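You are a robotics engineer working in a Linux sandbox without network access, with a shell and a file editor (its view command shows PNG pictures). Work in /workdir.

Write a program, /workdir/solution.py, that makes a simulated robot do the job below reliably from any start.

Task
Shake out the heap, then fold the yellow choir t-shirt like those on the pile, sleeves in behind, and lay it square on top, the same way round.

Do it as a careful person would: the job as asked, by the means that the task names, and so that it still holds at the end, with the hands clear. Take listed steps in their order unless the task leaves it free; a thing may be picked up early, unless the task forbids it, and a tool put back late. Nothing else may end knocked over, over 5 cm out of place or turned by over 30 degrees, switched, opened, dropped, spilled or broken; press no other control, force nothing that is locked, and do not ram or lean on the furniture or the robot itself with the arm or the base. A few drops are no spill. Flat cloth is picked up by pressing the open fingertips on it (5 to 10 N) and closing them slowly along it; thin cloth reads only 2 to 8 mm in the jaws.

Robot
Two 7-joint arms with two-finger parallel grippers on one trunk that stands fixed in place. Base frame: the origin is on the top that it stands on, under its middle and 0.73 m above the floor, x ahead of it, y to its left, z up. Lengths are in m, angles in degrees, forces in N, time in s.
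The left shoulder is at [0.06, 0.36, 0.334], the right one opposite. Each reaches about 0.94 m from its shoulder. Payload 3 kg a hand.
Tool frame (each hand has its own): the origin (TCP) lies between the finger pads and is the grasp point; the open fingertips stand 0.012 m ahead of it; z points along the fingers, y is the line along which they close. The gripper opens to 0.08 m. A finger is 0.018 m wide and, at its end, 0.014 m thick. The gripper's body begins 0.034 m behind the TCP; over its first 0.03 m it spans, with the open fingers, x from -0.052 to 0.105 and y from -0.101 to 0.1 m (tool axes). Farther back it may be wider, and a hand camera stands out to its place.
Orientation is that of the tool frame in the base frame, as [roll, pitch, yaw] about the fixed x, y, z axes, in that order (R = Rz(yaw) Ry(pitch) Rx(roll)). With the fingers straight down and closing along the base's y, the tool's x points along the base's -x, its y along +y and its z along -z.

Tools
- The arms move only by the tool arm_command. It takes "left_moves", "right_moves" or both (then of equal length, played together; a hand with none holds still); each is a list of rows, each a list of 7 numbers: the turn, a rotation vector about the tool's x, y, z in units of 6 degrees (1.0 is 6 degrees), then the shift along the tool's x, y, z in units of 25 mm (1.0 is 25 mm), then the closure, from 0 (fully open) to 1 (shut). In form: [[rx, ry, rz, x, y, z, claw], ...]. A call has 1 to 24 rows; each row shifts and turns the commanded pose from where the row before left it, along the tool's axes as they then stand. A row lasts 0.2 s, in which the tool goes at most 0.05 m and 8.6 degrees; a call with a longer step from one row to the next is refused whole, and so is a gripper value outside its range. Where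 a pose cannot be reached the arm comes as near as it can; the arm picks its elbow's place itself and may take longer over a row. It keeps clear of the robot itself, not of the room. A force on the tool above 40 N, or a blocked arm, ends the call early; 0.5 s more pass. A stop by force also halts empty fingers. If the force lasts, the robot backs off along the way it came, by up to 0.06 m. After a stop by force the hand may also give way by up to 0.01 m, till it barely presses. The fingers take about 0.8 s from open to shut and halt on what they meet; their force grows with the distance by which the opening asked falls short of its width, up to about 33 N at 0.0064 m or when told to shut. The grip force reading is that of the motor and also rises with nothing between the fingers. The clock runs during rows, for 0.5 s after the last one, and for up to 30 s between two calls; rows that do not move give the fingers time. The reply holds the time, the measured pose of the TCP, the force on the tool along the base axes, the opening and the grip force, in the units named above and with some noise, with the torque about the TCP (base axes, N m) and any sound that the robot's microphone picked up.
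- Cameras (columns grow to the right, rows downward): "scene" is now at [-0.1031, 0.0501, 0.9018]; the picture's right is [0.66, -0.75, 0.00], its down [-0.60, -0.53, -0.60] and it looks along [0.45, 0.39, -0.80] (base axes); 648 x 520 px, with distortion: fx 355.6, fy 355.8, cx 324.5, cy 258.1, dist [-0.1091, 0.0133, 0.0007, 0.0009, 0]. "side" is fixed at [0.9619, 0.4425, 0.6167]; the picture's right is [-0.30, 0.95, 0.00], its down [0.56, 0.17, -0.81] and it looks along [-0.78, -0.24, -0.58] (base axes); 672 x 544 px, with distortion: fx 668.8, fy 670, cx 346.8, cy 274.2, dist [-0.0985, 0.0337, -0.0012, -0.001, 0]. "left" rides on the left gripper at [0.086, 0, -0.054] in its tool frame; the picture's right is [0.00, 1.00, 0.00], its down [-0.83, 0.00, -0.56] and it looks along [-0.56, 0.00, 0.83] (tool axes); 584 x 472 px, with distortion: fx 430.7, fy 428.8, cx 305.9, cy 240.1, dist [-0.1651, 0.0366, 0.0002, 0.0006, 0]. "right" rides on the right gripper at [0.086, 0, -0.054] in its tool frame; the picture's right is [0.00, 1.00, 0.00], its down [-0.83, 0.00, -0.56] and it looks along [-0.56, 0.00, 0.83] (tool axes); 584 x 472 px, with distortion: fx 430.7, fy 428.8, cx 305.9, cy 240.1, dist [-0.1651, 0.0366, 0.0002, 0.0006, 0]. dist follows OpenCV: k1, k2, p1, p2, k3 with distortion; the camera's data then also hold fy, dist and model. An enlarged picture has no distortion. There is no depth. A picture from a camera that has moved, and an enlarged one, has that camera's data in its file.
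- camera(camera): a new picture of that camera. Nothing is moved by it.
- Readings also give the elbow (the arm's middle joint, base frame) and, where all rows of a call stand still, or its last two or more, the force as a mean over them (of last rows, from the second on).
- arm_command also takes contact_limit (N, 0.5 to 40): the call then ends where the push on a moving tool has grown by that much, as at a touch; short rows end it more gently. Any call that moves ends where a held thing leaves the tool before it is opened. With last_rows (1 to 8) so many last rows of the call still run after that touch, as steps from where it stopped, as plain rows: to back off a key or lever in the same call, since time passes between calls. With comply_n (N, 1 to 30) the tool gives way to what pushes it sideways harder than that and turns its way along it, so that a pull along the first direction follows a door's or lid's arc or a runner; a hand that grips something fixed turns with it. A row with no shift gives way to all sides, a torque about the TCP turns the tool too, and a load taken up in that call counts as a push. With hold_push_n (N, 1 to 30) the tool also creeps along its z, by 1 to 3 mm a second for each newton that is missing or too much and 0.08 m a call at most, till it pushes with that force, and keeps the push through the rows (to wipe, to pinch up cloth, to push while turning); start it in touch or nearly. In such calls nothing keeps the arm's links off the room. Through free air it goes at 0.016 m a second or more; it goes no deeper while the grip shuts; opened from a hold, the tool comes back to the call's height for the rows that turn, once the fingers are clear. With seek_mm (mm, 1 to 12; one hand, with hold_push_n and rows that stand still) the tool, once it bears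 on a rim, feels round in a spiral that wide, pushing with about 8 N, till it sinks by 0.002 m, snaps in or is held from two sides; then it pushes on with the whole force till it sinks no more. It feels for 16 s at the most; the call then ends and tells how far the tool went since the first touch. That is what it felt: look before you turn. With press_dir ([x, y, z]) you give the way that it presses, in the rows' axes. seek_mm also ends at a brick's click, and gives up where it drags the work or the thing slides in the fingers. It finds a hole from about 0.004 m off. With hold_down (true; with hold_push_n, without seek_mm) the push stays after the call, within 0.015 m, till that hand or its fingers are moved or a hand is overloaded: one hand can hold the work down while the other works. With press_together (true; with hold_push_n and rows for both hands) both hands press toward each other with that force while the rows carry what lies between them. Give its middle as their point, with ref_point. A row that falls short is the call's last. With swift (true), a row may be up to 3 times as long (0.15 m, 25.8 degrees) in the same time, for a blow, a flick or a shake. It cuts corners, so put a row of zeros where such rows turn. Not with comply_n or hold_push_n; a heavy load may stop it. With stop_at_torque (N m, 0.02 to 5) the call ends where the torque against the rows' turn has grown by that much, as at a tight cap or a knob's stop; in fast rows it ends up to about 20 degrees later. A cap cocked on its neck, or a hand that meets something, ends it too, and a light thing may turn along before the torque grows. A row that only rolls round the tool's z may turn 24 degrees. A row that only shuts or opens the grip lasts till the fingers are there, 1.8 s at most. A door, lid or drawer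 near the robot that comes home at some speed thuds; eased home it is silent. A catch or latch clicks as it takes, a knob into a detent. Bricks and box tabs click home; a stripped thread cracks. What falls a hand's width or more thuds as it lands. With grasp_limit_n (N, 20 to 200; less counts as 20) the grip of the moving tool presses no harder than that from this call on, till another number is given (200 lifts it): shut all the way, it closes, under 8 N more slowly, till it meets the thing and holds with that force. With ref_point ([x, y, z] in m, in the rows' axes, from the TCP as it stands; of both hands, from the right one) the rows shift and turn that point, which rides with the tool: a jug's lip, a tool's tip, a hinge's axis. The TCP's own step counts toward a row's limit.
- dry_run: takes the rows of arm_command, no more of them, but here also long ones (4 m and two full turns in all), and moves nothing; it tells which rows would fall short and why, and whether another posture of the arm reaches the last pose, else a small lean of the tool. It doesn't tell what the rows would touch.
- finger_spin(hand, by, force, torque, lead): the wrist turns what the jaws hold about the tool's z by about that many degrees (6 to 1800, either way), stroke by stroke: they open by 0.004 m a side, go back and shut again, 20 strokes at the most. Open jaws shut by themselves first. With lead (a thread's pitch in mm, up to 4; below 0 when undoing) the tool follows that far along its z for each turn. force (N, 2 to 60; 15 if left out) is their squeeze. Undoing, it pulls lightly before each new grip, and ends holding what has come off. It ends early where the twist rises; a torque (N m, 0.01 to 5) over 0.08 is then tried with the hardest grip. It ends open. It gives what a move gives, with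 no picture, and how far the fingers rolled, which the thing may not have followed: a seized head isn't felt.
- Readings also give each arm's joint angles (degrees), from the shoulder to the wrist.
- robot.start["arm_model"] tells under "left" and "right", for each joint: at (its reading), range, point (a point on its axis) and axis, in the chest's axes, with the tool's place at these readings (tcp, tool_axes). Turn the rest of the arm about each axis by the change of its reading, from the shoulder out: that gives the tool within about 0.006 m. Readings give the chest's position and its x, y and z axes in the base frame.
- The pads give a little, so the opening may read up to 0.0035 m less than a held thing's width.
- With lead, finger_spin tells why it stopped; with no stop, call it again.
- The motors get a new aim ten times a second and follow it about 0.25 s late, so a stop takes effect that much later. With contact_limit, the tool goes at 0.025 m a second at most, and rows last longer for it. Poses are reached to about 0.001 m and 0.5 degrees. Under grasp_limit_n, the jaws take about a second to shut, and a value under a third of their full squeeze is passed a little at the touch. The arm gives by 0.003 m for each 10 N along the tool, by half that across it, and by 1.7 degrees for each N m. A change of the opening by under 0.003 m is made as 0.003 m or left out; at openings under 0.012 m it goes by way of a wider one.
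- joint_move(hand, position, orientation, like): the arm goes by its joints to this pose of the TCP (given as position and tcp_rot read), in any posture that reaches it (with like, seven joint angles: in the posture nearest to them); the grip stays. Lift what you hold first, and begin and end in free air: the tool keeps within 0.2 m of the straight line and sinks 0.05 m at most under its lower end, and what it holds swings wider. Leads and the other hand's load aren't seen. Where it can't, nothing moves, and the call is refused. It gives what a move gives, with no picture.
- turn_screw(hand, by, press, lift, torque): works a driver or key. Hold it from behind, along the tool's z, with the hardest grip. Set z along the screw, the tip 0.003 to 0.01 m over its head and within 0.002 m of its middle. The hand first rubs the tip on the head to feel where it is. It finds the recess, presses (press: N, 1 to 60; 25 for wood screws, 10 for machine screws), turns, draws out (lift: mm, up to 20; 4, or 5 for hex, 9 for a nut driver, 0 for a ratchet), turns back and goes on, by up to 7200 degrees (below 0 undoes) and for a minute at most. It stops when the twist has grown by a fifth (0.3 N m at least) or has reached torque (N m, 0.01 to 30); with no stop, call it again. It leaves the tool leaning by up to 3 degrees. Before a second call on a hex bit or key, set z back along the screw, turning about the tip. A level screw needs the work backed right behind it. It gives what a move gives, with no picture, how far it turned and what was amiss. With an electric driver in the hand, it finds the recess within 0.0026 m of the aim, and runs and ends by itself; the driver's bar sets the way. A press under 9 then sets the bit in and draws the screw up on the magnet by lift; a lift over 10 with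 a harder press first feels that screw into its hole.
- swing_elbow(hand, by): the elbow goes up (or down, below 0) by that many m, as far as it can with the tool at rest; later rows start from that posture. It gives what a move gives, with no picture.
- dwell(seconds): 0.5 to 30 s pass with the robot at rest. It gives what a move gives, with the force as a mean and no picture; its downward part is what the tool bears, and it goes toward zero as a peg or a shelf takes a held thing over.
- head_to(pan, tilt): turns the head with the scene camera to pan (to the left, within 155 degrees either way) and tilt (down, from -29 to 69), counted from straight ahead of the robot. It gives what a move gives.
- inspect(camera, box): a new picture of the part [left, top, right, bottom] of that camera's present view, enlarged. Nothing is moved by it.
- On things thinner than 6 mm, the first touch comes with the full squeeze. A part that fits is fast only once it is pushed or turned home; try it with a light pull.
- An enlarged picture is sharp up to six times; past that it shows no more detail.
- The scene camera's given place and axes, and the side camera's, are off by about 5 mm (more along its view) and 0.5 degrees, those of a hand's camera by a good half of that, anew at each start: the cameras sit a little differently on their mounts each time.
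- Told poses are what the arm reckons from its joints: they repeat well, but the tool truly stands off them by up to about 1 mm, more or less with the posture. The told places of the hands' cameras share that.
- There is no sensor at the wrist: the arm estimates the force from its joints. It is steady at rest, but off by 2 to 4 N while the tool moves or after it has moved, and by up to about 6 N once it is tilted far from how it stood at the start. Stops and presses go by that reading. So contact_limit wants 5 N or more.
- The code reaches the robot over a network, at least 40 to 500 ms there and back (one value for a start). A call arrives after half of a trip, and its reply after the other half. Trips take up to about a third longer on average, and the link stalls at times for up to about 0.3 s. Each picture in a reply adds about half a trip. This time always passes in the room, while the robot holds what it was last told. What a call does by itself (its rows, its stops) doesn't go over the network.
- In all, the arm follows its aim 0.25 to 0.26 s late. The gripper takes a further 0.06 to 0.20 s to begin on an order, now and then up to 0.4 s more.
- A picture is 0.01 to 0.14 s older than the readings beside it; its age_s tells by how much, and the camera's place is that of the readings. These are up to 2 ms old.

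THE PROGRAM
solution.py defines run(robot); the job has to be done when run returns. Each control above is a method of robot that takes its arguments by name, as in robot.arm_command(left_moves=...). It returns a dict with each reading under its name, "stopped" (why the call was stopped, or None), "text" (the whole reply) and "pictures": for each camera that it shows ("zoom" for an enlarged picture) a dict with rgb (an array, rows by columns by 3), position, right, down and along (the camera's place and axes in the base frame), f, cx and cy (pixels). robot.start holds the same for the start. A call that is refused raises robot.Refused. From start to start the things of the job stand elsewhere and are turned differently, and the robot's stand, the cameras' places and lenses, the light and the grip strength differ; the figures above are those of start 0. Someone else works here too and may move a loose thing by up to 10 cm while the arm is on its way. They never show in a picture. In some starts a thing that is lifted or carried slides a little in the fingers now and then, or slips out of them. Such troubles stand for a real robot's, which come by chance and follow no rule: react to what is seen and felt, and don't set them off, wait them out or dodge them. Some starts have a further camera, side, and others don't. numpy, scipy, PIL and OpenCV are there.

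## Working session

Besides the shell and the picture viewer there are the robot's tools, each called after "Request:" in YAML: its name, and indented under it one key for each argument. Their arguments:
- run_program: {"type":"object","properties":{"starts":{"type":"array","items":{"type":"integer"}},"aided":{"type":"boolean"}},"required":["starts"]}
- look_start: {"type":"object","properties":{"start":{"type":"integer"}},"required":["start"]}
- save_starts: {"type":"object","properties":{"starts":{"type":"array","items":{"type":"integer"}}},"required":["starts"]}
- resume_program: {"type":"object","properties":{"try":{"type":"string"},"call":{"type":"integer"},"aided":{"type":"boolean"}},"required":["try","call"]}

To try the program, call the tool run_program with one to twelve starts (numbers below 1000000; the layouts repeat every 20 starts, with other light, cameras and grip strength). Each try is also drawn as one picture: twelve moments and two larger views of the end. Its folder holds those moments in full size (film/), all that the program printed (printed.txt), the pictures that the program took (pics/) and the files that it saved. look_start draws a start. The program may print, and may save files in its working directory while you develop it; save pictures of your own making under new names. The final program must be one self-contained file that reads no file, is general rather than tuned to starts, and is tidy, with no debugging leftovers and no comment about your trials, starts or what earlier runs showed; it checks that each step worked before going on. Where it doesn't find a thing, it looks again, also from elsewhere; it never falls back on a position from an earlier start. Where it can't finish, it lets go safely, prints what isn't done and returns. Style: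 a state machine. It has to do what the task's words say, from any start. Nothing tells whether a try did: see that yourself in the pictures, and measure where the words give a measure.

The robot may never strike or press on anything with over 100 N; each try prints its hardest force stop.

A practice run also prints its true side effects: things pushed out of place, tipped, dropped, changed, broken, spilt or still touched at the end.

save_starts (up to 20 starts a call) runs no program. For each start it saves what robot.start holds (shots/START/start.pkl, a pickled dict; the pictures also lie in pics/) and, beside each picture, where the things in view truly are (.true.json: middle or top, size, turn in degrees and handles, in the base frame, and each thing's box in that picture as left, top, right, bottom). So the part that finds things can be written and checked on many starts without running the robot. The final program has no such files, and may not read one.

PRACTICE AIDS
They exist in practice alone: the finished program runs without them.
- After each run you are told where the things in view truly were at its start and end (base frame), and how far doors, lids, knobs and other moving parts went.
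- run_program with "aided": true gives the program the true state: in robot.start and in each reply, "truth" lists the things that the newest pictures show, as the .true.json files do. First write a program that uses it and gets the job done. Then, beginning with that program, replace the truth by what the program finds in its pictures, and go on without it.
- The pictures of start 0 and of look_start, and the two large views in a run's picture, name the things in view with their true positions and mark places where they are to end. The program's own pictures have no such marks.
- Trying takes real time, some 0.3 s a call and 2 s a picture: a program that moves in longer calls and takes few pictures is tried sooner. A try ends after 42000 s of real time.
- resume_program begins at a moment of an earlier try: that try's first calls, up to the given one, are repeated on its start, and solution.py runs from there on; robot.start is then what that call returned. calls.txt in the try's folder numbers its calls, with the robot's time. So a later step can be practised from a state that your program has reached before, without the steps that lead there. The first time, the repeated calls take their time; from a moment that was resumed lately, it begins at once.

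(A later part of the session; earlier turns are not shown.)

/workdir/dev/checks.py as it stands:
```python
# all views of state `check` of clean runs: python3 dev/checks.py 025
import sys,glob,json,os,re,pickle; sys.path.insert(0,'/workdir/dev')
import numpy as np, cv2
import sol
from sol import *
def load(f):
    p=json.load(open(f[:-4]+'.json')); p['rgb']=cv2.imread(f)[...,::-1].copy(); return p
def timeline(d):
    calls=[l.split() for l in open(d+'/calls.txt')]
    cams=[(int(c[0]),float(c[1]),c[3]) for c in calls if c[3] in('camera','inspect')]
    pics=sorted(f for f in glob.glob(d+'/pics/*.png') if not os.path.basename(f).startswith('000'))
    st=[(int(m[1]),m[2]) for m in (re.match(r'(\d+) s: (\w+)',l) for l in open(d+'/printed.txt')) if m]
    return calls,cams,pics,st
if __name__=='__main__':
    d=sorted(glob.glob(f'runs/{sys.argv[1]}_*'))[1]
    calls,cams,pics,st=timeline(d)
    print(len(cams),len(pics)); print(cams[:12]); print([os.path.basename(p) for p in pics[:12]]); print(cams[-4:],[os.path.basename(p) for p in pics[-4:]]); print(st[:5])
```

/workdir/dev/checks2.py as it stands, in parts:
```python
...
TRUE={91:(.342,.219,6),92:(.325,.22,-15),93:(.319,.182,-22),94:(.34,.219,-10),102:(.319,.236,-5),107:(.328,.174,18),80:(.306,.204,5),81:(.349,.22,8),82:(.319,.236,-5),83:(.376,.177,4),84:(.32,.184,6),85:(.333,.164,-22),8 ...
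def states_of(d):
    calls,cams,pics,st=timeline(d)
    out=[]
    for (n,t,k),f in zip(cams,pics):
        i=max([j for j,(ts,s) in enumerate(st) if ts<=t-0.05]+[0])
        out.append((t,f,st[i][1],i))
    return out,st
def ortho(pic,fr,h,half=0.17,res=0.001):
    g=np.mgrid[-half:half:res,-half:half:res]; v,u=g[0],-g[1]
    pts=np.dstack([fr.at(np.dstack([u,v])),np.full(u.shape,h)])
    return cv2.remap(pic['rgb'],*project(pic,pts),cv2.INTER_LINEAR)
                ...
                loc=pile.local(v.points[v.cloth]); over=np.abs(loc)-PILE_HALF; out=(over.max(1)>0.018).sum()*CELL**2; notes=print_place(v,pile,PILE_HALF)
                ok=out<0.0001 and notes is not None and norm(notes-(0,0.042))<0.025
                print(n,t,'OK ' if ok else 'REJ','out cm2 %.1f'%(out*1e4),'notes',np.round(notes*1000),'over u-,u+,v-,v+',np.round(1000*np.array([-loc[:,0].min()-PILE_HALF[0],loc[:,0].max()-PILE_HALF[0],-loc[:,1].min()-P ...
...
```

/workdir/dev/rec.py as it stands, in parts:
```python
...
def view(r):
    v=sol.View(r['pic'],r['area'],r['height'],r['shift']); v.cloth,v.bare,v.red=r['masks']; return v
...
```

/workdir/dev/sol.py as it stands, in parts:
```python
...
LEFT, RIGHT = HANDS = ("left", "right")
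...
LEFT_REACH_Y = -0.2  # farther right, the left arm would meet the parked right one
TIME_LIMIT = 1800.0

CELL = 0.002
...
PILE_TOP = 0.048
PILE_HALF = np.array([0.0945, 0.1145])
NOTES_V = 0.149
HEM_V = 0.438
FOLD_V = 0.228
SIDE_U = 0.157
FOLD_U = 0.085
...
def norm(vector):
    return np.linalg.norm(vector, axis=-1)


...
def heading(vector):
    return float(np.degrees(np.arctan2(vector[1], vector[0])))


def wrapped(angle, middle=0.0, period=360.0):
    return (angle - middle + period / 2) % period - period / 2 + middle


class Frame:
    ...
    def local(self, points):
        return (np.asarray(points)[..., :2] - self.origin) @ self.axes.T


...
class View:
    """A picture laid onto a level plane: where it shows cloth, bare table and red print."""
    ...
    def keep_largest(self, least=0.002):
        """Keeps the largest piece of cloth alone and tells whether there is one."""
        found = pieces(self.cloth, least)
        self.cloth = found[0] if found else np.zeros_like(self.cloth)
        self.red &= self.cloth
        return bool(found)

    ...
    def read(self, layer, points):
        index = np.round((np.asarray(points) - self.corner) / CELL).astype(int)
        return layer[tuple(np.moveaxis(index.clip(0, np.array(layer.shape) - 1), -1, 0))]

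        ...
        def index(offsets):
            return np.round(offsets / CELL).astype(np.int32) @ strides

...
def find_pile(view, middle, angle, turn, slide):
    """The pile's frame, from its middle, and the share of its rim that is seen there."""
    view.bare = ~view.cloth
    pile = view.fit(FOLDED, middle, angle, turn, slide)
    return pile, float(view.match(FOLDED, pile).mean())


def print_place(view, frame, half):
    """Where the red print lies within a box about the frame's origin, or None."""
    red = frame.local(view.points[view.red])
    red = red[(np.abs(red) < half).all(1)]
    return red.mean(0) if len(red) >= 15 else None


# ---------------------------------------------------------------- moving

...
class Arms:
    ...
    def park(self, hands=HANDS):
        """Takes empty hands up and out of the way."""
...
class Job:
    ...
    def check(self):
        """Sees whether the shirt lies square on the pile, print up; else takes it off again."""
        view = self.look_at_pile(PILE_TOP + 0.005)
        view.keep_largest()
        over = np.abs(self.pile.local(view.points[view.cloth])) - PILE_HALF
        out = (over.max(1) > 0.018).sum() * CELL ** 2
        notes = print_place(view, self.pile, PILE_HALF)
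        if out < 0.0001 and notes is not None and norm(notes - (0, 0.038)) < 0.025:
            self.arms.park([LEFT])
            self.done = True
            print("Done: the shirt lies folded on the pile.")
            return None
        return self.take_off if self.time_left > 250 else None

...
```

View /workdir/dev/va.png

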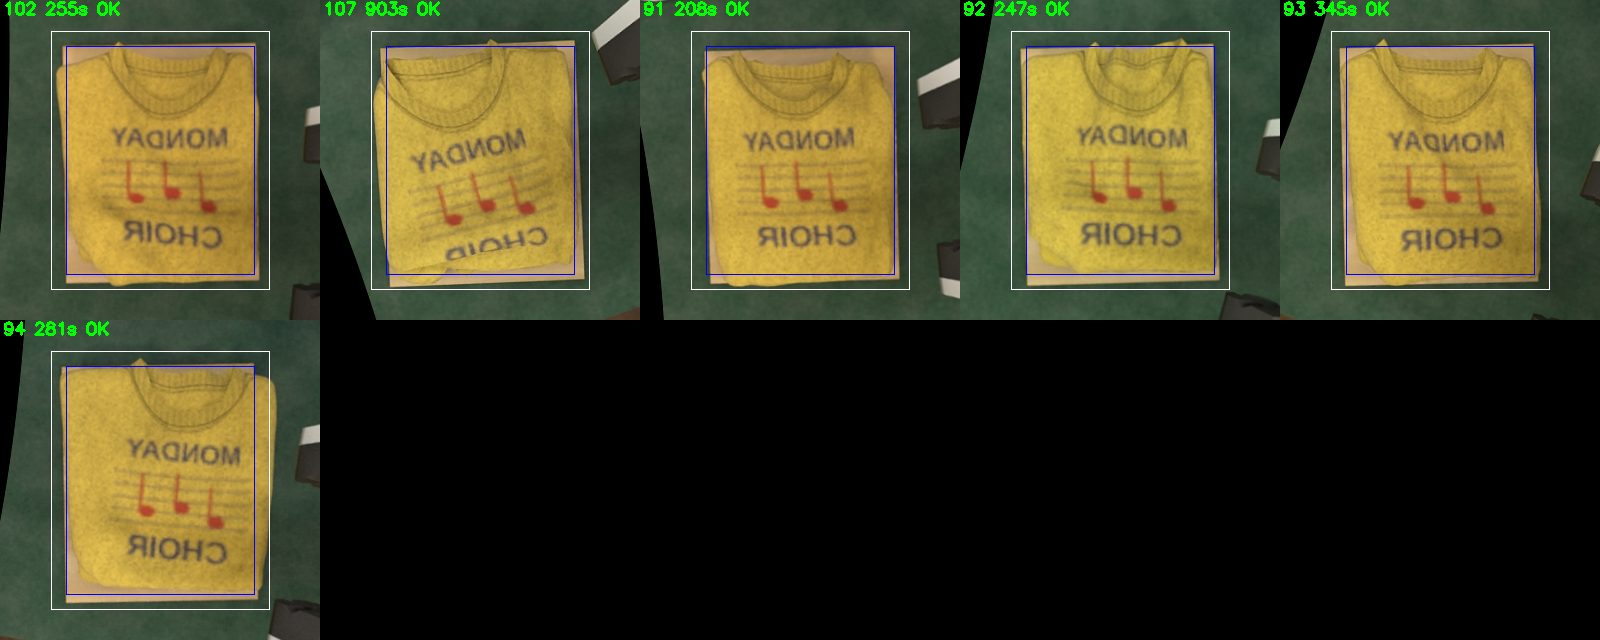

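View /workdir/dev/vb.png

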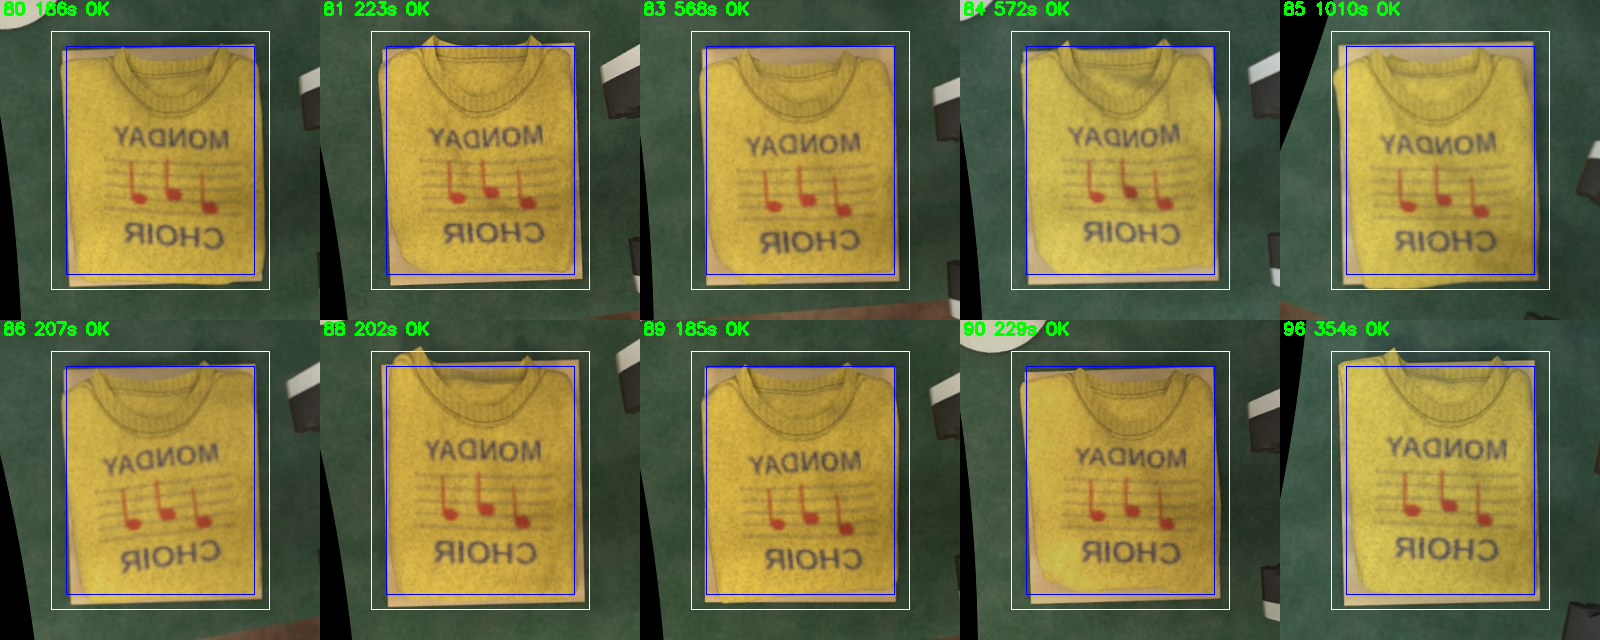

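```bash
cd /workdir; cat > dev/skew.py <<'EOF'
from checks2 import *
def slope(view, pile):
    red = pile.local(view.points[view.red]); red = red[(np.abs(red) < PILE_HALF).all(1)]
    if len(red)<15: return None
    w,V=np.linalg.eigh(np.cov(red.T)); return wrapped(heading(V[:,1]),0,180), np.degrees(np.arctan(np.polyfit(*red.T,1)[0])), red.mean(0), len(red), red.std(0)
def ink_angle(pic,pile,h):
    im=ortho(pic,pile,h,0.11).astype(np.float32); s=np.log(im[...,:2].sum(-1)+10)
    s=cv2.GaussianBlur(s,(0,0),1.2)-cv2.GaussianBlur(s,(0,0),6)
    best=[]
    for a in np.arange(-25,25.1,1):
        M=cv2.getRotationMatrix2D((110,130),a,1); r=cv2.warpAffine(s,M,(220,220))[75:205,55:165]
        best.append((r.mean(1).var(),a))
    return max(best)[1]
for run in sys.argv[1:]:
  for d in sorted(glob.glob(f'runs/{run}_*')):
    n=int(d.split('start')[1]); S,st=states_of(d); pile=None
    for t,f,s,i in S:
        if not f.endswith('left.png'): continue
        pic=load(f)
        if s=='take_fold' and pic['position'][2]>0.25:
            o=np.array(TRUE[n][:2]) if n in TRUE else np.array((0.33,0.2))
            v=View(pic,(o-0.26,o+0.26),PILE_TOP-0.008); pile,seen=find_pile(v,o,TRUE[n][2] if n in TRUE else 0,45,0.12); ref=slope(v,pile); refink=ink_angle(pic,pile,PILE_TOP-0.008)
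        if pic['position'][2]>0.25 and pile is not None and (s=='check' or s=='take_off'):
            v=View(pic,(pile.origin-0.26,pile.origin+0.26),PILE_TOP+0.005); v.keep_largest()
            a=slope(v,pile)
            print(n,'%.0f'%t,'pca %.1f fit %.1f'%a[:2],np.round(a[2]*1000),a[3],np.round(a[4]*1000),'ink',ink_angle(pic,pile,PILE_TOP+0.005),'| ref pca %.1f fit %.1f'%ref[:2],np.round(ref[2]*1000),ref[3],'ink',refink)
EOF
python3 dev/skew.py 028 026 025
```

```text
102 255 pca -11.6 fit -10.1 [-9. 31.] 247 [30. 12.] ink 2.0 | ref pca -11.9 fit -11.0 [ 5. 36.] 201 ink 2.0
107 903 pca 4.8 fit 4.1 [-5. 44.] 264 [31. 12.] ink -14.0 | ref pca -10.0 fit -9.2 [ 3. 38.] 200 ink 0.0
91 208 pca -7.0 fit -5.9 [-1. 33.] 239 [29. 12.] ink -1.0 | ref pca -11.3 fit -10.4 [ 3. 38.] 195 ink 1.0
92 247 pca -12.0 fit -10.1 [-11.  30.] 237 [28. 13.] ink 2.0 | ref pca -10.5 fit -9.6 [ 2. 39.] 204 ink 1.0
93 345 pca -8.7 fit -7.4 [-6. 34.] 243 [29. 12.] ink 0.0 | ref pca -11.7 fit -10.8 [ 4. 39.] 205 ink 2.0
94 281 pca -14.1 fit -12.0 [-19.  26.] 246 [29. 13.] ink 5.0 | ref pca -11.5 fit -10.6 [ 4. 37.] 204 ink 2.0
80 186 pca -12.9 fit -11.0 [-12.  32.] 257 [29. 13.] ink 3.0 | ref pca -10.7 fit -9.8 [ 3. 39.] 197 ink 0.0
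81 223 pca -9.8 fit -8.5 [-8. 30.] 252 [30. 12.] ink 0.0 | ref pca -9.7 fit -9.0 [ 2. 38.] 192 ink 0.0
83 568 pca -7.9 fit -6.5 [-5. 38.] 253 [29. 12.] ink -2.0 | ref pca -11.0 fit -10.2 [ 3. 38.] 189 ink 2.0
84 572 pca -11.3 fit -9.6 [-8. 30.] 236 [29. 12.] ink 1.0 | ref pca -10.8 fit -9.9 [ 4. 39.] 191 ink 1.0
85 1010 pca -8.9 fit -7.6 [-1. 38.] 257 [30. 12.] ink 0.0 | ref pca -11.8 fit -11.0 [ 5. 37.] 200 ink 1.0
86 207 pca -2.0 fit -1.7 [-4. 33.] 251 [29. 11.] ink -7.0 | ref pca -10.4 fit -9.6 [ 3. 38.] 188 ink 1.0
88 202 pca -11.8 fit -9.7 [-4. 26.] 256 [29. 13.] ink 1.0 | ref pca -10.7 fit -9.8 [ 3. 38.] 208 ink 1.0
89 185 pca -9.4 fit -7.9 [-8. 36.] 241 [28. 12.] ink -1.0 | ref pca -11.6 fit -10.6 [ 6. 38.] 199 ink 3.0
90 229 pca -11.4 fit -9.7 [-9. 29.] 237 [28. 12.] ink 2.0 | ref pca -10.9 fit -10.0 [ 3. 37.] 187 ink 1.0
96 354 pca -11.7 fit -9.9 [-4. 24.] 264 [30. 13.] ink 2.0 | ref pca -11.2 fit -10.4 [ 4. 37.] 206 ink 1.0
68 292 pca -11.2 fit -9.6 [-20.  36.] 243 [29. 12.] ink 0.0 | ref pca -12.2 fit -11.2 [ 4. 38.] 203 ink 2.0
69 319 pca -13.6 fit -11.5 [-22.  29.] 257 [29. 13.] ink 5.0 | ref pca -11.3 fit -10.4 [ 5. 38.] 197 ink 2.0
69 533 pca -6.5 fit -5.4 [-28.  33.] 251 [29. 12.] ink -4.0 | ref pca -10.5 fit -9.7 [ 4. 38.] 195 ink 0.0
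69 740 pca -8.0 fit -6.8 [-23.  30.] 253 [28. 12.] ink -3.0 | ref pca -10.5 fit -9.7 [ 4. 39.] 199 ink 0.0
69 1250 pca -8.8 fit -7.4 [-22.  39.] 255 [29. 12.] ink 0.0 | ref pca -10.8 fit -10.0 [ 4. 38.] 197 ink 0.0
70 289 pca -7.7 fit -6.6 [-24.  35.] 253 [29. 11.] ink -1.0 | ref pca -11.3 fit -10.5 [ 4. 38.] 195 ink 2.0
70 508 pca -9.7 fit -8.4 [-19.  34.] 260 [29. 12.] ink 0.0 | ref pca -10.8 fit -10.0 [ 5. 38.] 195 ink 1.0
71 184 pca -13.9 fit -11.7 [-20.  28.] 246 [29. 13.] ink 5.0 | ref pca -10.9 fit -10.0 [ 4. 39.] 199 ink 2.0
72 477 pca -3.0 fit -2.6 [-16.  34.] 243 [30. 11.] ink -6.0 | ref pca -11.2 fit -10.2 [ 5. 37.] 196 ink 2.0
73 769 pca -8.7 fit -7.4 [-17.  34.] 252 [30. 12.] ink 0.0 | ref pca -13.7 fit -12.6 [ 5. 37.] 199 ink 4.0
74 490 pca -5.6 fit -4.7 [-23.  33.] 255 [29. 12.] ink -4.0 | ref pca -12.1 fit -11.2 [ 6. 38.] 196 ink 2.0
75 226 pca -9.5 fit -8.0 [-11.  33.] 237 [28. 12.] ink -2.0 | ref pca -9.9 fit -9.2 [ 2. 37.] 191 ink 0.0
76 271 pca -6.6 fit -5.7 [-27.  38.] 256 [30. 12.] ink -4.0 | ref pca -11.1 fit -10.2 [ 3. 39.] 197 ink 1.0
76 484 pca -11.2 fit -9.5 [-20.  33.] 250 [29. 13.] ink 3.0 | ref pca -12.8 fit -11.8 [ 6. 38.] 200 ink 3.0
76 700 pca -6.4 fit -5.5 [-27.  39.] 264 [30. 12.] ink -3.0 | ref pca -12.7 fit -11.8 [ 6. 38.] 196 ink 2.0
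76 1044 pca -7.9 fit -6.7 [-27.  36.] 251 [29. 12.] ink -2.0 | ref pca -10.9 fit -10.1 [ 3. 39.] 200 ink 1.0
77 175 pca -8.7 fit -7.4 [-22.  29.] 250 [30. 12.] ink 0.0 | ref pca -11.6 fit -10.8 [ 4. 38.] 198 ink 2.0
78 166 pca -11.7 fit -10.0 [-22.  30.] 248 [29. 13.] ink 3.0 | ref pca -11.2 fit -10.3 [ 5. 37.] 201 ink 2.0
79 166 pca -6.2 fit -5.2 [-12.  32.] 261 [30. 12.] ink -2.0 | ref pca -11.7 fit -10.8 [ 5. 37.] 201 ink 2.0
```

```bash
cd /workdir; tail -32 runs/028_start107/calls.txt | cut -c1-220; tail -8 runs/028_start107/printed.txt; ls runs/028_start107 runs/028_start107/film; cat dev/span.py
```

```text
516 843.9 s arm_command
517 845.4 s arm_command
518 846.7 s arm_command
519 849.5 s arm_command
520 855.7 s arm_command
521 856.7 s arm_command
522 858.5 s arm_command
523 860.5 s joint_move
524 862.8 s joint_move
525 862.9 s inspect
526 865.2 s joint_move
527 865.3 s camera
528 867.9 s arm_command
529 869.1 s joint_move
530 869.2 s camera
531 869.5 s camera
532 871.7 s arm_command
533 874.8 s arm_command
534 877.2 s arm_command
535 880.0 s arm_command
536 884.4 s arm_command
537 887.8 s arm_command
538 889.3 s arm_command
539 890.3 s arm_command
540 892.7 s joint_move
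541 895.5 s joint_move
542 896.7 s arm_command
543 899.9 s arm_command
544 900.9 s arm_command
545 902.9 s joint_move
546 903.0 s camera
547 905.1 s joint_move
805 s: lay_by_shoulders
823 s: assess
831 s: halve
857 s: take_fold
875 s: stack
890 s: pat
901 s: check
Done: the shirt lies folded on the pile.
runs/028_start107:
calls.txt
film
film.png
pics
printed.txt
solution.py

runs/028_start107/film:
00_0s.png
01_42s.png
02_86s.png
03_141s.png
04_222s.png
05_307s.png
06_396s.png
07_490s.png
08_586s.png
09_675s.png
10_760s.png
11_905s.png
# pictures of a clean run between two times: span.py RUN:T0:T1 ...
from checks2 import *
T=[]
for a in sys.argv[1:]:
    r,t0,t1=a.split(':'); d='runs/'+r.replace('_','_start'); S,st=states_of(d)
    for t,f,s,i in S:
        if float(t0)<=t<=float(t1):
            p=load(f); im=p['rgb'][...,::-1].copy(); im=cv2.convertScaleAbs(im,alpha=220/np.percentile(im.max(2),97)); im=cv2.resize(im,(400,320)); cv2.putText(im,f'{r} {t} {s}',(4,18),0,0.55,(255,255,255),2); T.append(im)
while len(T)%5: T.append(np.zeros_like(T[0]))
cv2.imwrite('dev/v.png',np.vstack([np.hstack(T[i:i+5]) for i in range(0,len(T),5)]))
```

```bash
cd /workdir; python3 dev/span.py 028_107:823:904 028_94:215:282
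```

```text
(no output)
```

View /workdir/dev/v.png

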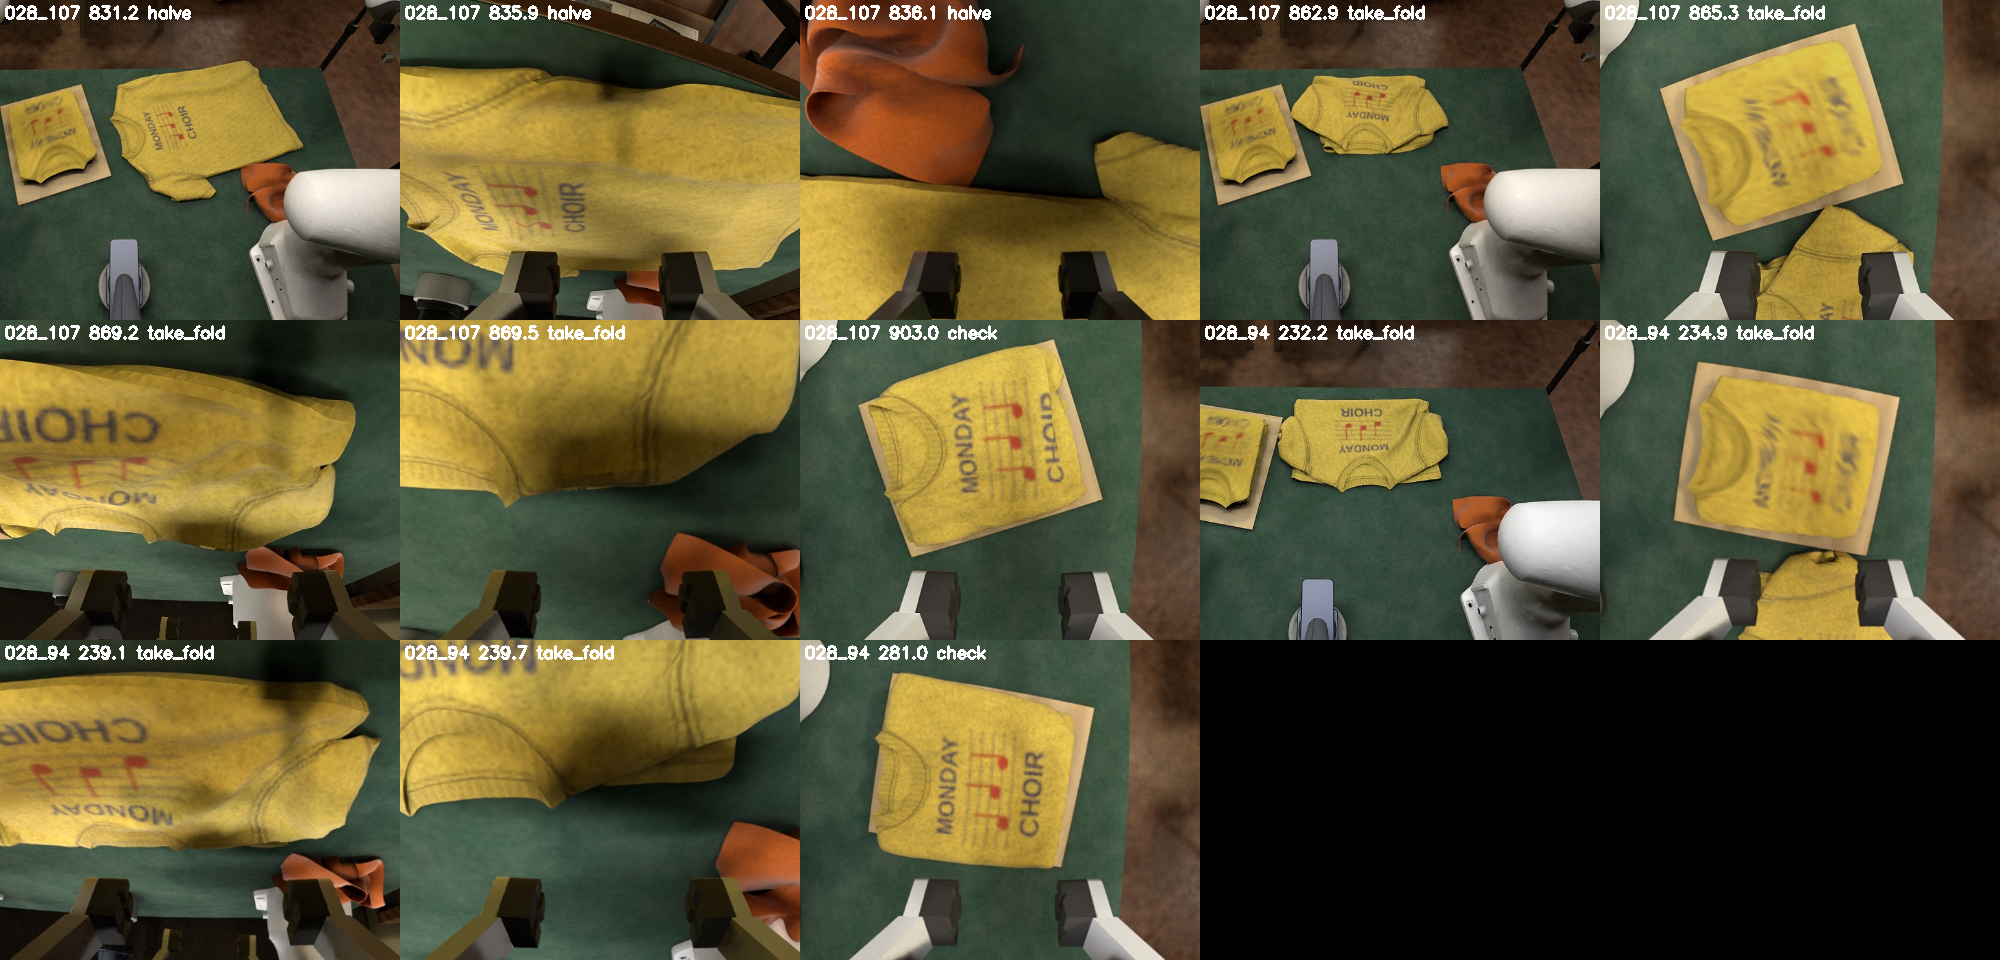

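```bash
cd /workdir; for d in runs/025_* runs/026_* runs/028_*; do t=$(tail -1 $d/calls.txt | awk '{print $2}'); echo "$d robot=$t calls=$(wc -l < $d/calls.txt) pics=$(ls $d/pics/*.png | wc -l) first=$(date -r $d/pics/000_scene.png +%H:%M:%S) end=$(date -r $d/calls.txt +%H:%M:%S)"; done; ls -l --time-style=full-iso dev/sol_02[568].py; nproc
```

```text
runs/025_start68 robot=294.3 calls=179 pics=41 first=00:00:00 end=00:00:00
runs/025_start69 robot=1252.1 calls=734 pics=151 first=00:00:00 end=00:00:00
runs/025_start70 robot=509.8 calls=301 pics=62 first=00:00:00 end=00:00:00
runs/025_start71 robot=185.9 calls=100 pics=23 first=00:00:00 end=00:00:00
runs/025_start72 robot=479.8 calls=240 pics=53 first=00:00:00 end=00:00:00
runs/025_start73 robot=771.5 calls=429 pics=86 first=00:00:00 end=00:00:00
runs/025_start74 robot=492.1 calls=297 pics=65 first=00:00:00 end=00:00:00
runs/025_start75 robot=227.7 calls=140 pics=30 first=00:00:00 end=00:00:00
runs/025_start76 robot=1416.0 calls=844 pics=170 first=00:00:00 end=00:00:00
runs/025_start77 robot=177.3 calls=100 pics=23 first=00:00:00 end=00:00:00
runs/025_start78 robot=168.6 calls=100 pics=23 first=00:00:00 end=00:00:00
runs/025_start79 robot=168.5 calls=97 pics=23 first=00:00:00 end=00:00:00
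runs/026_start80 robot=187.8 calls=100 pics=23 first=00:00:00 end=00:00:00
runs/026_start81 robot=225.5 calls=113 pics=26 first=00:00:00 end=00:00:00
runs/026_start82 robot=280.0 calls=143 pics=37 first=00:00:00 end=00:00:00
runs/026_start83 robot=570.4 calls=338 pics=74 first=00:00:00 end=00:00:00
runs/026_start84 robot=574.6 calls=338 pics=74 first=00:00:00 end=00:00:00
runs/026_start85 robot=1011.7 calls=632 pics=136 first=00:00:00 end=00:00:00
runs/026_start86 robot=209.4 calls=118 pics=27 first=00:00:00 end=00:00:00
runs/026_start87 robot=309.4 calls=172 pics=43 first=00:00:00 end=00:00:00
runs/026_start88 robot=203.8 calls=126 pics=29 first=00:00:00 end=00:00:00
runs/026_start89 robot=187.1 calls=106 pics=23 first=00:00:00 end=00:00:00
runs/026_start90 robot=230.8 calls=139 pics=30 first=00:00:00 end=00:00:00
runs/026_start96 robot=356.6 calls=209 pics=47 first=00:00:00 end=00:00:00
runs/028_start102 robot=257.4 calls=123 pics=27 first=00:00:00 end=00:00:00
runs/028_start107 robot=905.1 calls=547 pics=118 first=00:00:00 end=00:00:00
runs/028_start91 robot=209.9 calls=105 pics=23 first=00:00:00 end=00:00:00
runs/028_start92 robot=248.7 calls=147 pics=32 first=00:00:00 end=00:00:00
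runs/028_start93 robot=347.4 calls=158 pics=36 first=00:00:00 end=00:00:00
runs/028_start94 robot=283.3 calls=140 pics=30 first=00:00:00 end=00:00:00
-rw-r--r-- 1 agent agent 57953 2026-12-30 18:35:31.555297354 +0000 dev/sol_025.py
-rw-r--r-- 1 agent agent 58081 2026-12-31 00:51:43.376476129 +0000 dev/sol_026.py
-rw-r--r-- 1 agent agent 59446 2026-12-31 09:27:07.396128642 +0000 dev/sol_028.py
2
```

```bash
cd /workdir; ls -lt --time-style=long-iso dev/*.py dev/*.png dev/*.sh | awk '{print $6,$7,$8}' | head -30
```

```text
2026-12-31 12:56 dev/v.png
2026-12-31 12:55 dev/skew.py
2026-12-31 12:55 dev/vc.png
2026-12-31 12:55 dev/vb.png
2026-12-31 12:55 dev/va.png
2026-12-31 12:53 dev/checks2.py
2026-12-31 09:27 dev/sol_028.py
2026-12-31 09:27 dev/sol.py
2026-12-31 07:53 dev/v2.png
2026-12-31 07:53 dev/extra.py
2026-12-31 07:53 dev/wrap.py
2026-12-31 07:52 dev/snag.py
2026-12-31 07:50 dev/span.py
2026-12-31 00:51 dev/sol_026.py
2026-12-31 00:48 dev/hemstat.py
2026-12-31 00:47 dev/hems.py
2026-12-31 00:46 dev/keval.py
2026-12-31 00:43 dev/checks.py
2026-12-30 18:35 dev/sol_025.py
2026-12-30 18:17 dev/why5.py
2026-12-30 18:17 dev/after.py
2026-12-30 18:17 dev/feel.py
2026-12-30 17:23 dev/why4.py
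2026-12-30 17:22 dev/keval2.py
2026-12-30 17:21 dev/why3.py
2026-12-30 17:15 dev/why2.py
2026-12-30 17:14 dev/why.py
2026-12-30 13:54 dev/spk.py
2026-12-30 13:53 dev/pileview.py
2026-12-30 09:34 dev/sol_022.py
```

```bash
cd /workdir; python3 - <<'EOF'
import re
p='dev/sol.py'; s=open(p).read()
old=s[s.index('def print_place(view, frame, half):'):s.index('# ---------------------------------------------------------------- moving')]
new='''def print_points(view, frame, half):
    """The places of the red print within a box about the frame's origin."""
    red = frame.local(view.points[view.red])
    return red[(np.abs(red) < half).all(1)]


def print_place(view, frame, half):
    """Where the red print lies within a box about the frame's origin, or None."""
    red = print_points(view, frame, half)
    return red.mean(0) if len(red) >= 15 else None


def lies_neatly(view, pile):
    """Whether the top shirt keeps to the pile's edges, its print square and its collar centred."""
    over = (np.abs(pile.local(view.points[view.cloth])) - PILE_HALF).max(1)
    notes = print_place(view, pile, PILE_HALF)
    if notes is None or (over > 0.018).sum() * CELL ** 2 > 0.00005:
        return False
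    skew = np.polyfit(*print_points(view, pile, PILE_HALF).T, 1)[0] - NOTES_SLOPE
    collar_u = notes[0] + 0.13 * skew
    return abs(skew) < 0.18 and abs(collar_u) < 0.021 and norm(notes - NOTES_ON_PILE) < 0.025


'''
s=s.replace(old,new)
s=s.replace('''NOTES_V = 0.149
''','''NOTES_V = 0.149
NOTES_SLOPE = -0.158  # of the line through the printed notes, in v over u
NOTES_ON_PILE = np.array([0.0, 0.038])
''')
old=s[s.index('        over = np.abs(self.pile.local(view.points[view.cloth])) - PILE_HALF\n'):s.index('            self.arms.park([LEFT])\n            self.done = True')]
s=s.replace(old,'        if lies_neatly(view, self.pile):\n')
open(p,'w').write(s)
EOF
diff dev/sol_028.py dev/sol.py; awk 'length>100' dev/sol.py
sed -i 's/ok=out<0.0001 and notes is not None and norm(notes-(0,0.042))<0.025/ok=lies_neatly(v,pile)/' dev/checks2.py
for r in 028 026 025; do python3 dev/checks2.py $r | cut -c1-90; done
```

```text
43a44,45
> NOTES_SLOPE = -0.158  # of the line through the printed notes, in v over u
> NOTES_ON_PILE = np.array([0.0, 0.038])
315a318,323
> def print_points(view, frame, half):
>     """The places of the red print within a box about the frame's origin."""
>     red = frame.local(view.points[view.red])
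>     return red[(np.abs(red) < half).all(1)]
> 
> 
318,319c326
<     red = frame.local(view.points[view.red])
<     red = red[(np.abs(red) < half).all(1)]
---
>     red = print_points(view, frame, half)
322a330,340
> def lies_neatly(view, pile):
>     """Whether the top shirt keeps to the pile's edges, its print square and its collar centred."""
>     over = (np.abs(pile.local(view.points[view.cloth])) - PILE_HALF).max(1)
>     notes = print_place(view, pile, PILE_HALF)
>     if notes is None or (over > 0.018).sum() * CELL ** 2 > 0.00005:
>         return False
>     skew = np.polyfit(*print_points(view, pile, PILE_HALF).T, 1)[0] - NOTES_SLOPE
>     collar_u = notes[0] + 0.13 * skew
>     return abs(skew) < 0.18 and abs(collar_u) < 0.021 and norm(notes - NOTES_ON_PILE) < 0.025
> 
> 
1201,1204c1219
<         over = np.abs(self.pile.local(view.points[view.cloth])) - PILE_HALF
<         out = (over.max(1) > 0.018).sum() * CELL ** 2
<         notes = print_place(view, self.pile, PILE_HALF)
<         if out < 0.0001 and notes is not None and norm(notes - (0, 0.038)) < 0.025:
---
>         if lies_neatly(view, self.pile):
102 255.2 OK  out cm2 0.0 notes [-9. 31.] over u-,u+,v-,v+ [ 2.  8.  1. 10.] pile err [ 2.
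107 903.0 REJ out cm2 0.0 notes [-5. 44.] over u-,u+,v-,v+ [ 3. 10.  4.  8.] pile err [-0.
91 207.6 OK  out cm2 0.0 notes [-1. 33.] over u-,u+,v-,v+ [-1.  2. -7. 12.] pile err [-2. 
92 246.9 OK  out cm2 0.0 notes [-11.  30.] over u-,u+,v-,v+ [ 4.  3.  6. -1.] pile err [-3
93 344.8 OK  out cm2 0.0 notes [-6. 34.] over u-,u+,v-,v+ [ 5.  4.  4. 11.] pile err [ 3. 
94 281.0 REJ out cm2 0.6 notes [-19.  26.] over u-,u+,v-,v+ [20.  4.  4. -5.] pile err [-0
80 185.6 OK  out cm2 0.0 notes [-12.  32.] over u-,u+,v-,v+ [10.  3. -1. 10.] pile err [ 4
81 223.2 OK  out cm2 0.0 notes [-8. 30.] over u-,u+,v-,v+ [ 0.  6. 10. -1.] pile err [-2. 
83 568.4 OK  out cm2 0.0 notes [-5. 38.] over u-,u+,v-,v+ [-0.  4. -6.  8.] pile err [ 0. 
84 572.5 OK  out cm2 0.0 notes [-8. 30.] over u-,u+,v-,v+ [4. 2. 5. 0.] pile err [4. 3.] 6
85 1009.7 OK  out cm2 0.0 notes [-1. 38.] over u-,u+,v-,v+ [ 3. 11. -3. 14.] pile err [-1.
86 207.3 OK  out cm2 0.0 notes [-4. 33.] over u-,u+,v-,v+ [5. 3. 2. 7.] pile err [2. 1.] 1
88 201.8 OK  out cm2 0.0 notes [-4. 26.] over u-,u+,v-,v+ [ 2. -4. 17.  6.] pile err [-1. 
89 184.9 OK  out cm2 0.0 notes [-8. 36.] over u-,u+,v-,v+ [5. 4. 1. 8.] pile err [4. 1.] 8
90 229.0 OK  out cm2 0.0 notes [-9. 29.] over u-,u+,v-,v+ [ 6.  4. -5. -3.] pile err [ 2. 
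96 354.5 OK  out cm2 0.0 notes [-4. 24.] over u-,u+,v-,v+ [ 1.  5. 15.  1.] pile err [1. 2
68 292.5 REJ out cm2 0.0 notes [-20.  36.] over u-,u+,v-,v+ [12. -7.  8.  6.] pile err [ 2
69 319.2 REJ out cm2 1.1 notes [-22.  29.] over u-,u+,v-,v+ [20. -8.  8. -6.] pile err [ 4
69 533.2 REJ out cm2 0.0 notes [-28.  33.] over u-,u+,v-,v+ [16. -4.  7.  1.] pile err [ 4
69 739.8 OK  out cm2 0.0 notes [-23.  30.] over u-,u+,v-,v+ [17. -7.  6.  6.] pile err [ 4
69 1250.1 OK  out cm2 0.0 notes [-22.  39.] over u-,u+,v-,v+ [18. -8.  0. -2.] pile err [ 
70 289.1 OK  out cm2 0.0 notes [-24.  35.] over u-,u+,v-,v+ [14. -8. -2. -0.] pile err [ 0
70 507.8 OK  out cm2 0.0 notes [-19.  34.] over u-,u+,v-,v+ [11.  6. -6.  2.] pile err [ 0
71 183.8 REJ out cm2 0.0 notes [-20.  28.] over u-,u+,v-,v+ [14. -3.  4. -2.] pile err [-2
72 477.3 OK  out cm2 0.0 notes [-16.  34.] over u-,u+,v-,v+ [13. -2. 13.  7.] pile err [1.
73 769.3 OK  out cm2 0.0 notes [-17.  34.] over u-,u+,v-,v+ [11. -8. -3.  2.] pile err [ 1
74 490.1 OK  out cm2 0.0 notes [-23.  33.] over u-,u+,v-,v+ [13. -7. -1.  1.] pile err [2.
75 225.8 OK  out cm2 0.0 notes [-11.  33.] over u-,u+,v-,v+ [13. -4. -2.  4.] pile err [-1
76 271.2 REJ out cm2 6.6 notes [-27.  38.] over u-,u+,v-,v+ [26. -1.  2.  8.] pile err [-0
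76 484.1 REJ out cm2 0.0 notes [-20.  33.] over u-,u+,v-,v+ [11.  1. -5.  2.] pile err [ 2
76 700.2 REJ out cm2 0.4 notes [-27.  39.] over u-,u+,v-,v+ [20. -3. -5. 16.] pile err [ 2
76 1044.1 REJ out cm2 2.4 notes [-27.  36.] over u-,u+,v-,v+ [23. -7.  8. 13.] pile err [-
77 175.3 REJ out cm2 0.6 notes [-22.  29.] over u-,u+,v-,v+ [19. -9.  7. -3.] pile err [3.
78 166.5 REJ out cm2 0.1 notes [-22.  30.] over u-,u+,v-,v+ [18. -7.  2.  4.] pile err [0.
79 166.4 OK  out cm2 0.0 notes [-12.  32.] over u-,u+,v-,v+ [12. -2.  1. 10.] pile err [-0
```

```bash
cd /workdir; head -3 runs/027_start87/calls.txt; tail -3 runs/027_start87/calls.txt; cat runs/027_start87/printed.txt | tail; ls -ld --time-style=full-iso runs/02[2-8]* | awk '{print $6,$7,$9}' | tail -45; ls -l --time-style=full-iso /tmp/bash_jobs.*/ | awk '{print $6,substr($7,1,8)}' | sort | awk '{k=$1" "substr($2,1,4); if(k!=p) print $0; p=k}' | tail -30
```

```text
1 4.5 s joint_move
2 6.1 s head_to
3 7.8 s arm_command
88 120.4 s camera
89 120.6 s camera
90 120.7 s camera
held 0.0022 [-1.4, 1.0, 0.5] 29.3 0.091
open35 0.0351 [-1.7, 0.7, 1.0] 0.2 0.083
the shirt still hangs on an open finger right
parked 0.0351 [-1.4, -0.2, -0.4] 0.1 0.259
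middle 0.0351 [-1.7, 0.2, -0.2] 0.0 0.257
open80 0.0799 [-2.1, 0.4, 0.2] 0.0 0.063
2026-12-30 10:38:36.925273602 runs/022_start21
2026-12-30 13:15:10.531701846 runs/022_start23
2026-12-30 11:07:55.320044735 runs/022_start26
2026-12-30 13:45:54.651619029 runs/022_start28
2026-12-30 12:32:00.603818157 runs/022_start31
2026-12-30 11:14:53.840025940 runs/022_start34
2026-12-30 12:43:55.759786040 runs/022_start35
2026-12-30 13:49:19.887609812 runs/022_start37
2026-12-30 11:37:11.919965848 runs/022_start45
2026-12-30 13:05:09.851728822 runs/022_start47
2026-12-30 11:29:57.295985367 runs/022_start50
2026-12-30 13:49:13.811610085 runs/022_start56
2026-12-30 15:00:11.263418888 runs/023_start28
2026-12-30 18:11:35.950903123 runs/024_start28
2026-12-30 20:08:29.718588143 runs/025_start68
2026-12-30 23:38:58.062021018 runs/025_start69
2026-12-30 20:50:40.042474509 runs/025_start70
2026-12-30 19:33:55.230681306 runs/025_start71
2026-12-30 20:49:09.142478591 runs/025_start72
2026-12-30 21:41:43.162336947 runs/025_start73
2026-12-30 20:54:28.778464236 runs/025_start74
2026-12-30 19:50:08.126637614 runs/025_start75
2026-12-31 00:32:46.645876026 runs/025_start76
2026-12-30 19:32:11.266685974 runs/025_start77
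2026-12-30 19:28:13.946696632 runs/025_start78
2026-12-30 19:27:02.002699863 runs/025_start79
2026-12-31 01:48:00.445673316 runs/026_start80
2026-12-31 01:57:21.133648136 runs/026_start81
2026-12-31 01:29:21.325723574 runs/026_start82
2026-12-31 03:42:47.617364021 runs/026_start83
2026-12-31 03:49:04.981347074 runs/026_start84
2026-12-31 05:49:58.441021329 runs/026_start85
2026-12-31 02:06:28.313623563 runs/026_start86
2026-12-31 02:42:02.025527740 runs/026_start87
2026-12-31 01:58:04.481646189 runs/026_start88
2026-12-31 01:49:34.437669095 runs/026_start89
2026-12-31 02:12:12.609608101 runs/026_start90
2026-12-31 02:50:48.097504115 runs/026_start96
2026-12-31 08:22:43.349069380 runs/027_start87
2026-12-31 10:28:57.628729227 runs/028_start102
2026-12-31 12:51:43.556344541 runs/028_start107
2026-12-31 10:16:25.892762987 runs/028_start91
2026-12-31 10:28:23.612730755 runs/028_start92
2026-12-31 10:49:15.404674538 runs/028_start93
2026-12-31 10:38:21.292703914 runs/028_start94
 
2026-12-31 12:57:51
```

```bash
cd /workdir; cp dev/sol.py dev/sol_029.py; sed 's/^TIME_LIMIT = 1800.0/TIME_LIMIT = 820.0/' dev/sol.py > solution.py; diff dev/sol.py solution.py; python3 -c "import solution; print(solution.TIME_LIMIT)"; python3 -m pyflakes solution.py 2>/dev/null
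```

```text
32c32
< TIME_LIMIT = 1800.0
---
> TIME_LIMIT = 820.0
820.0
```

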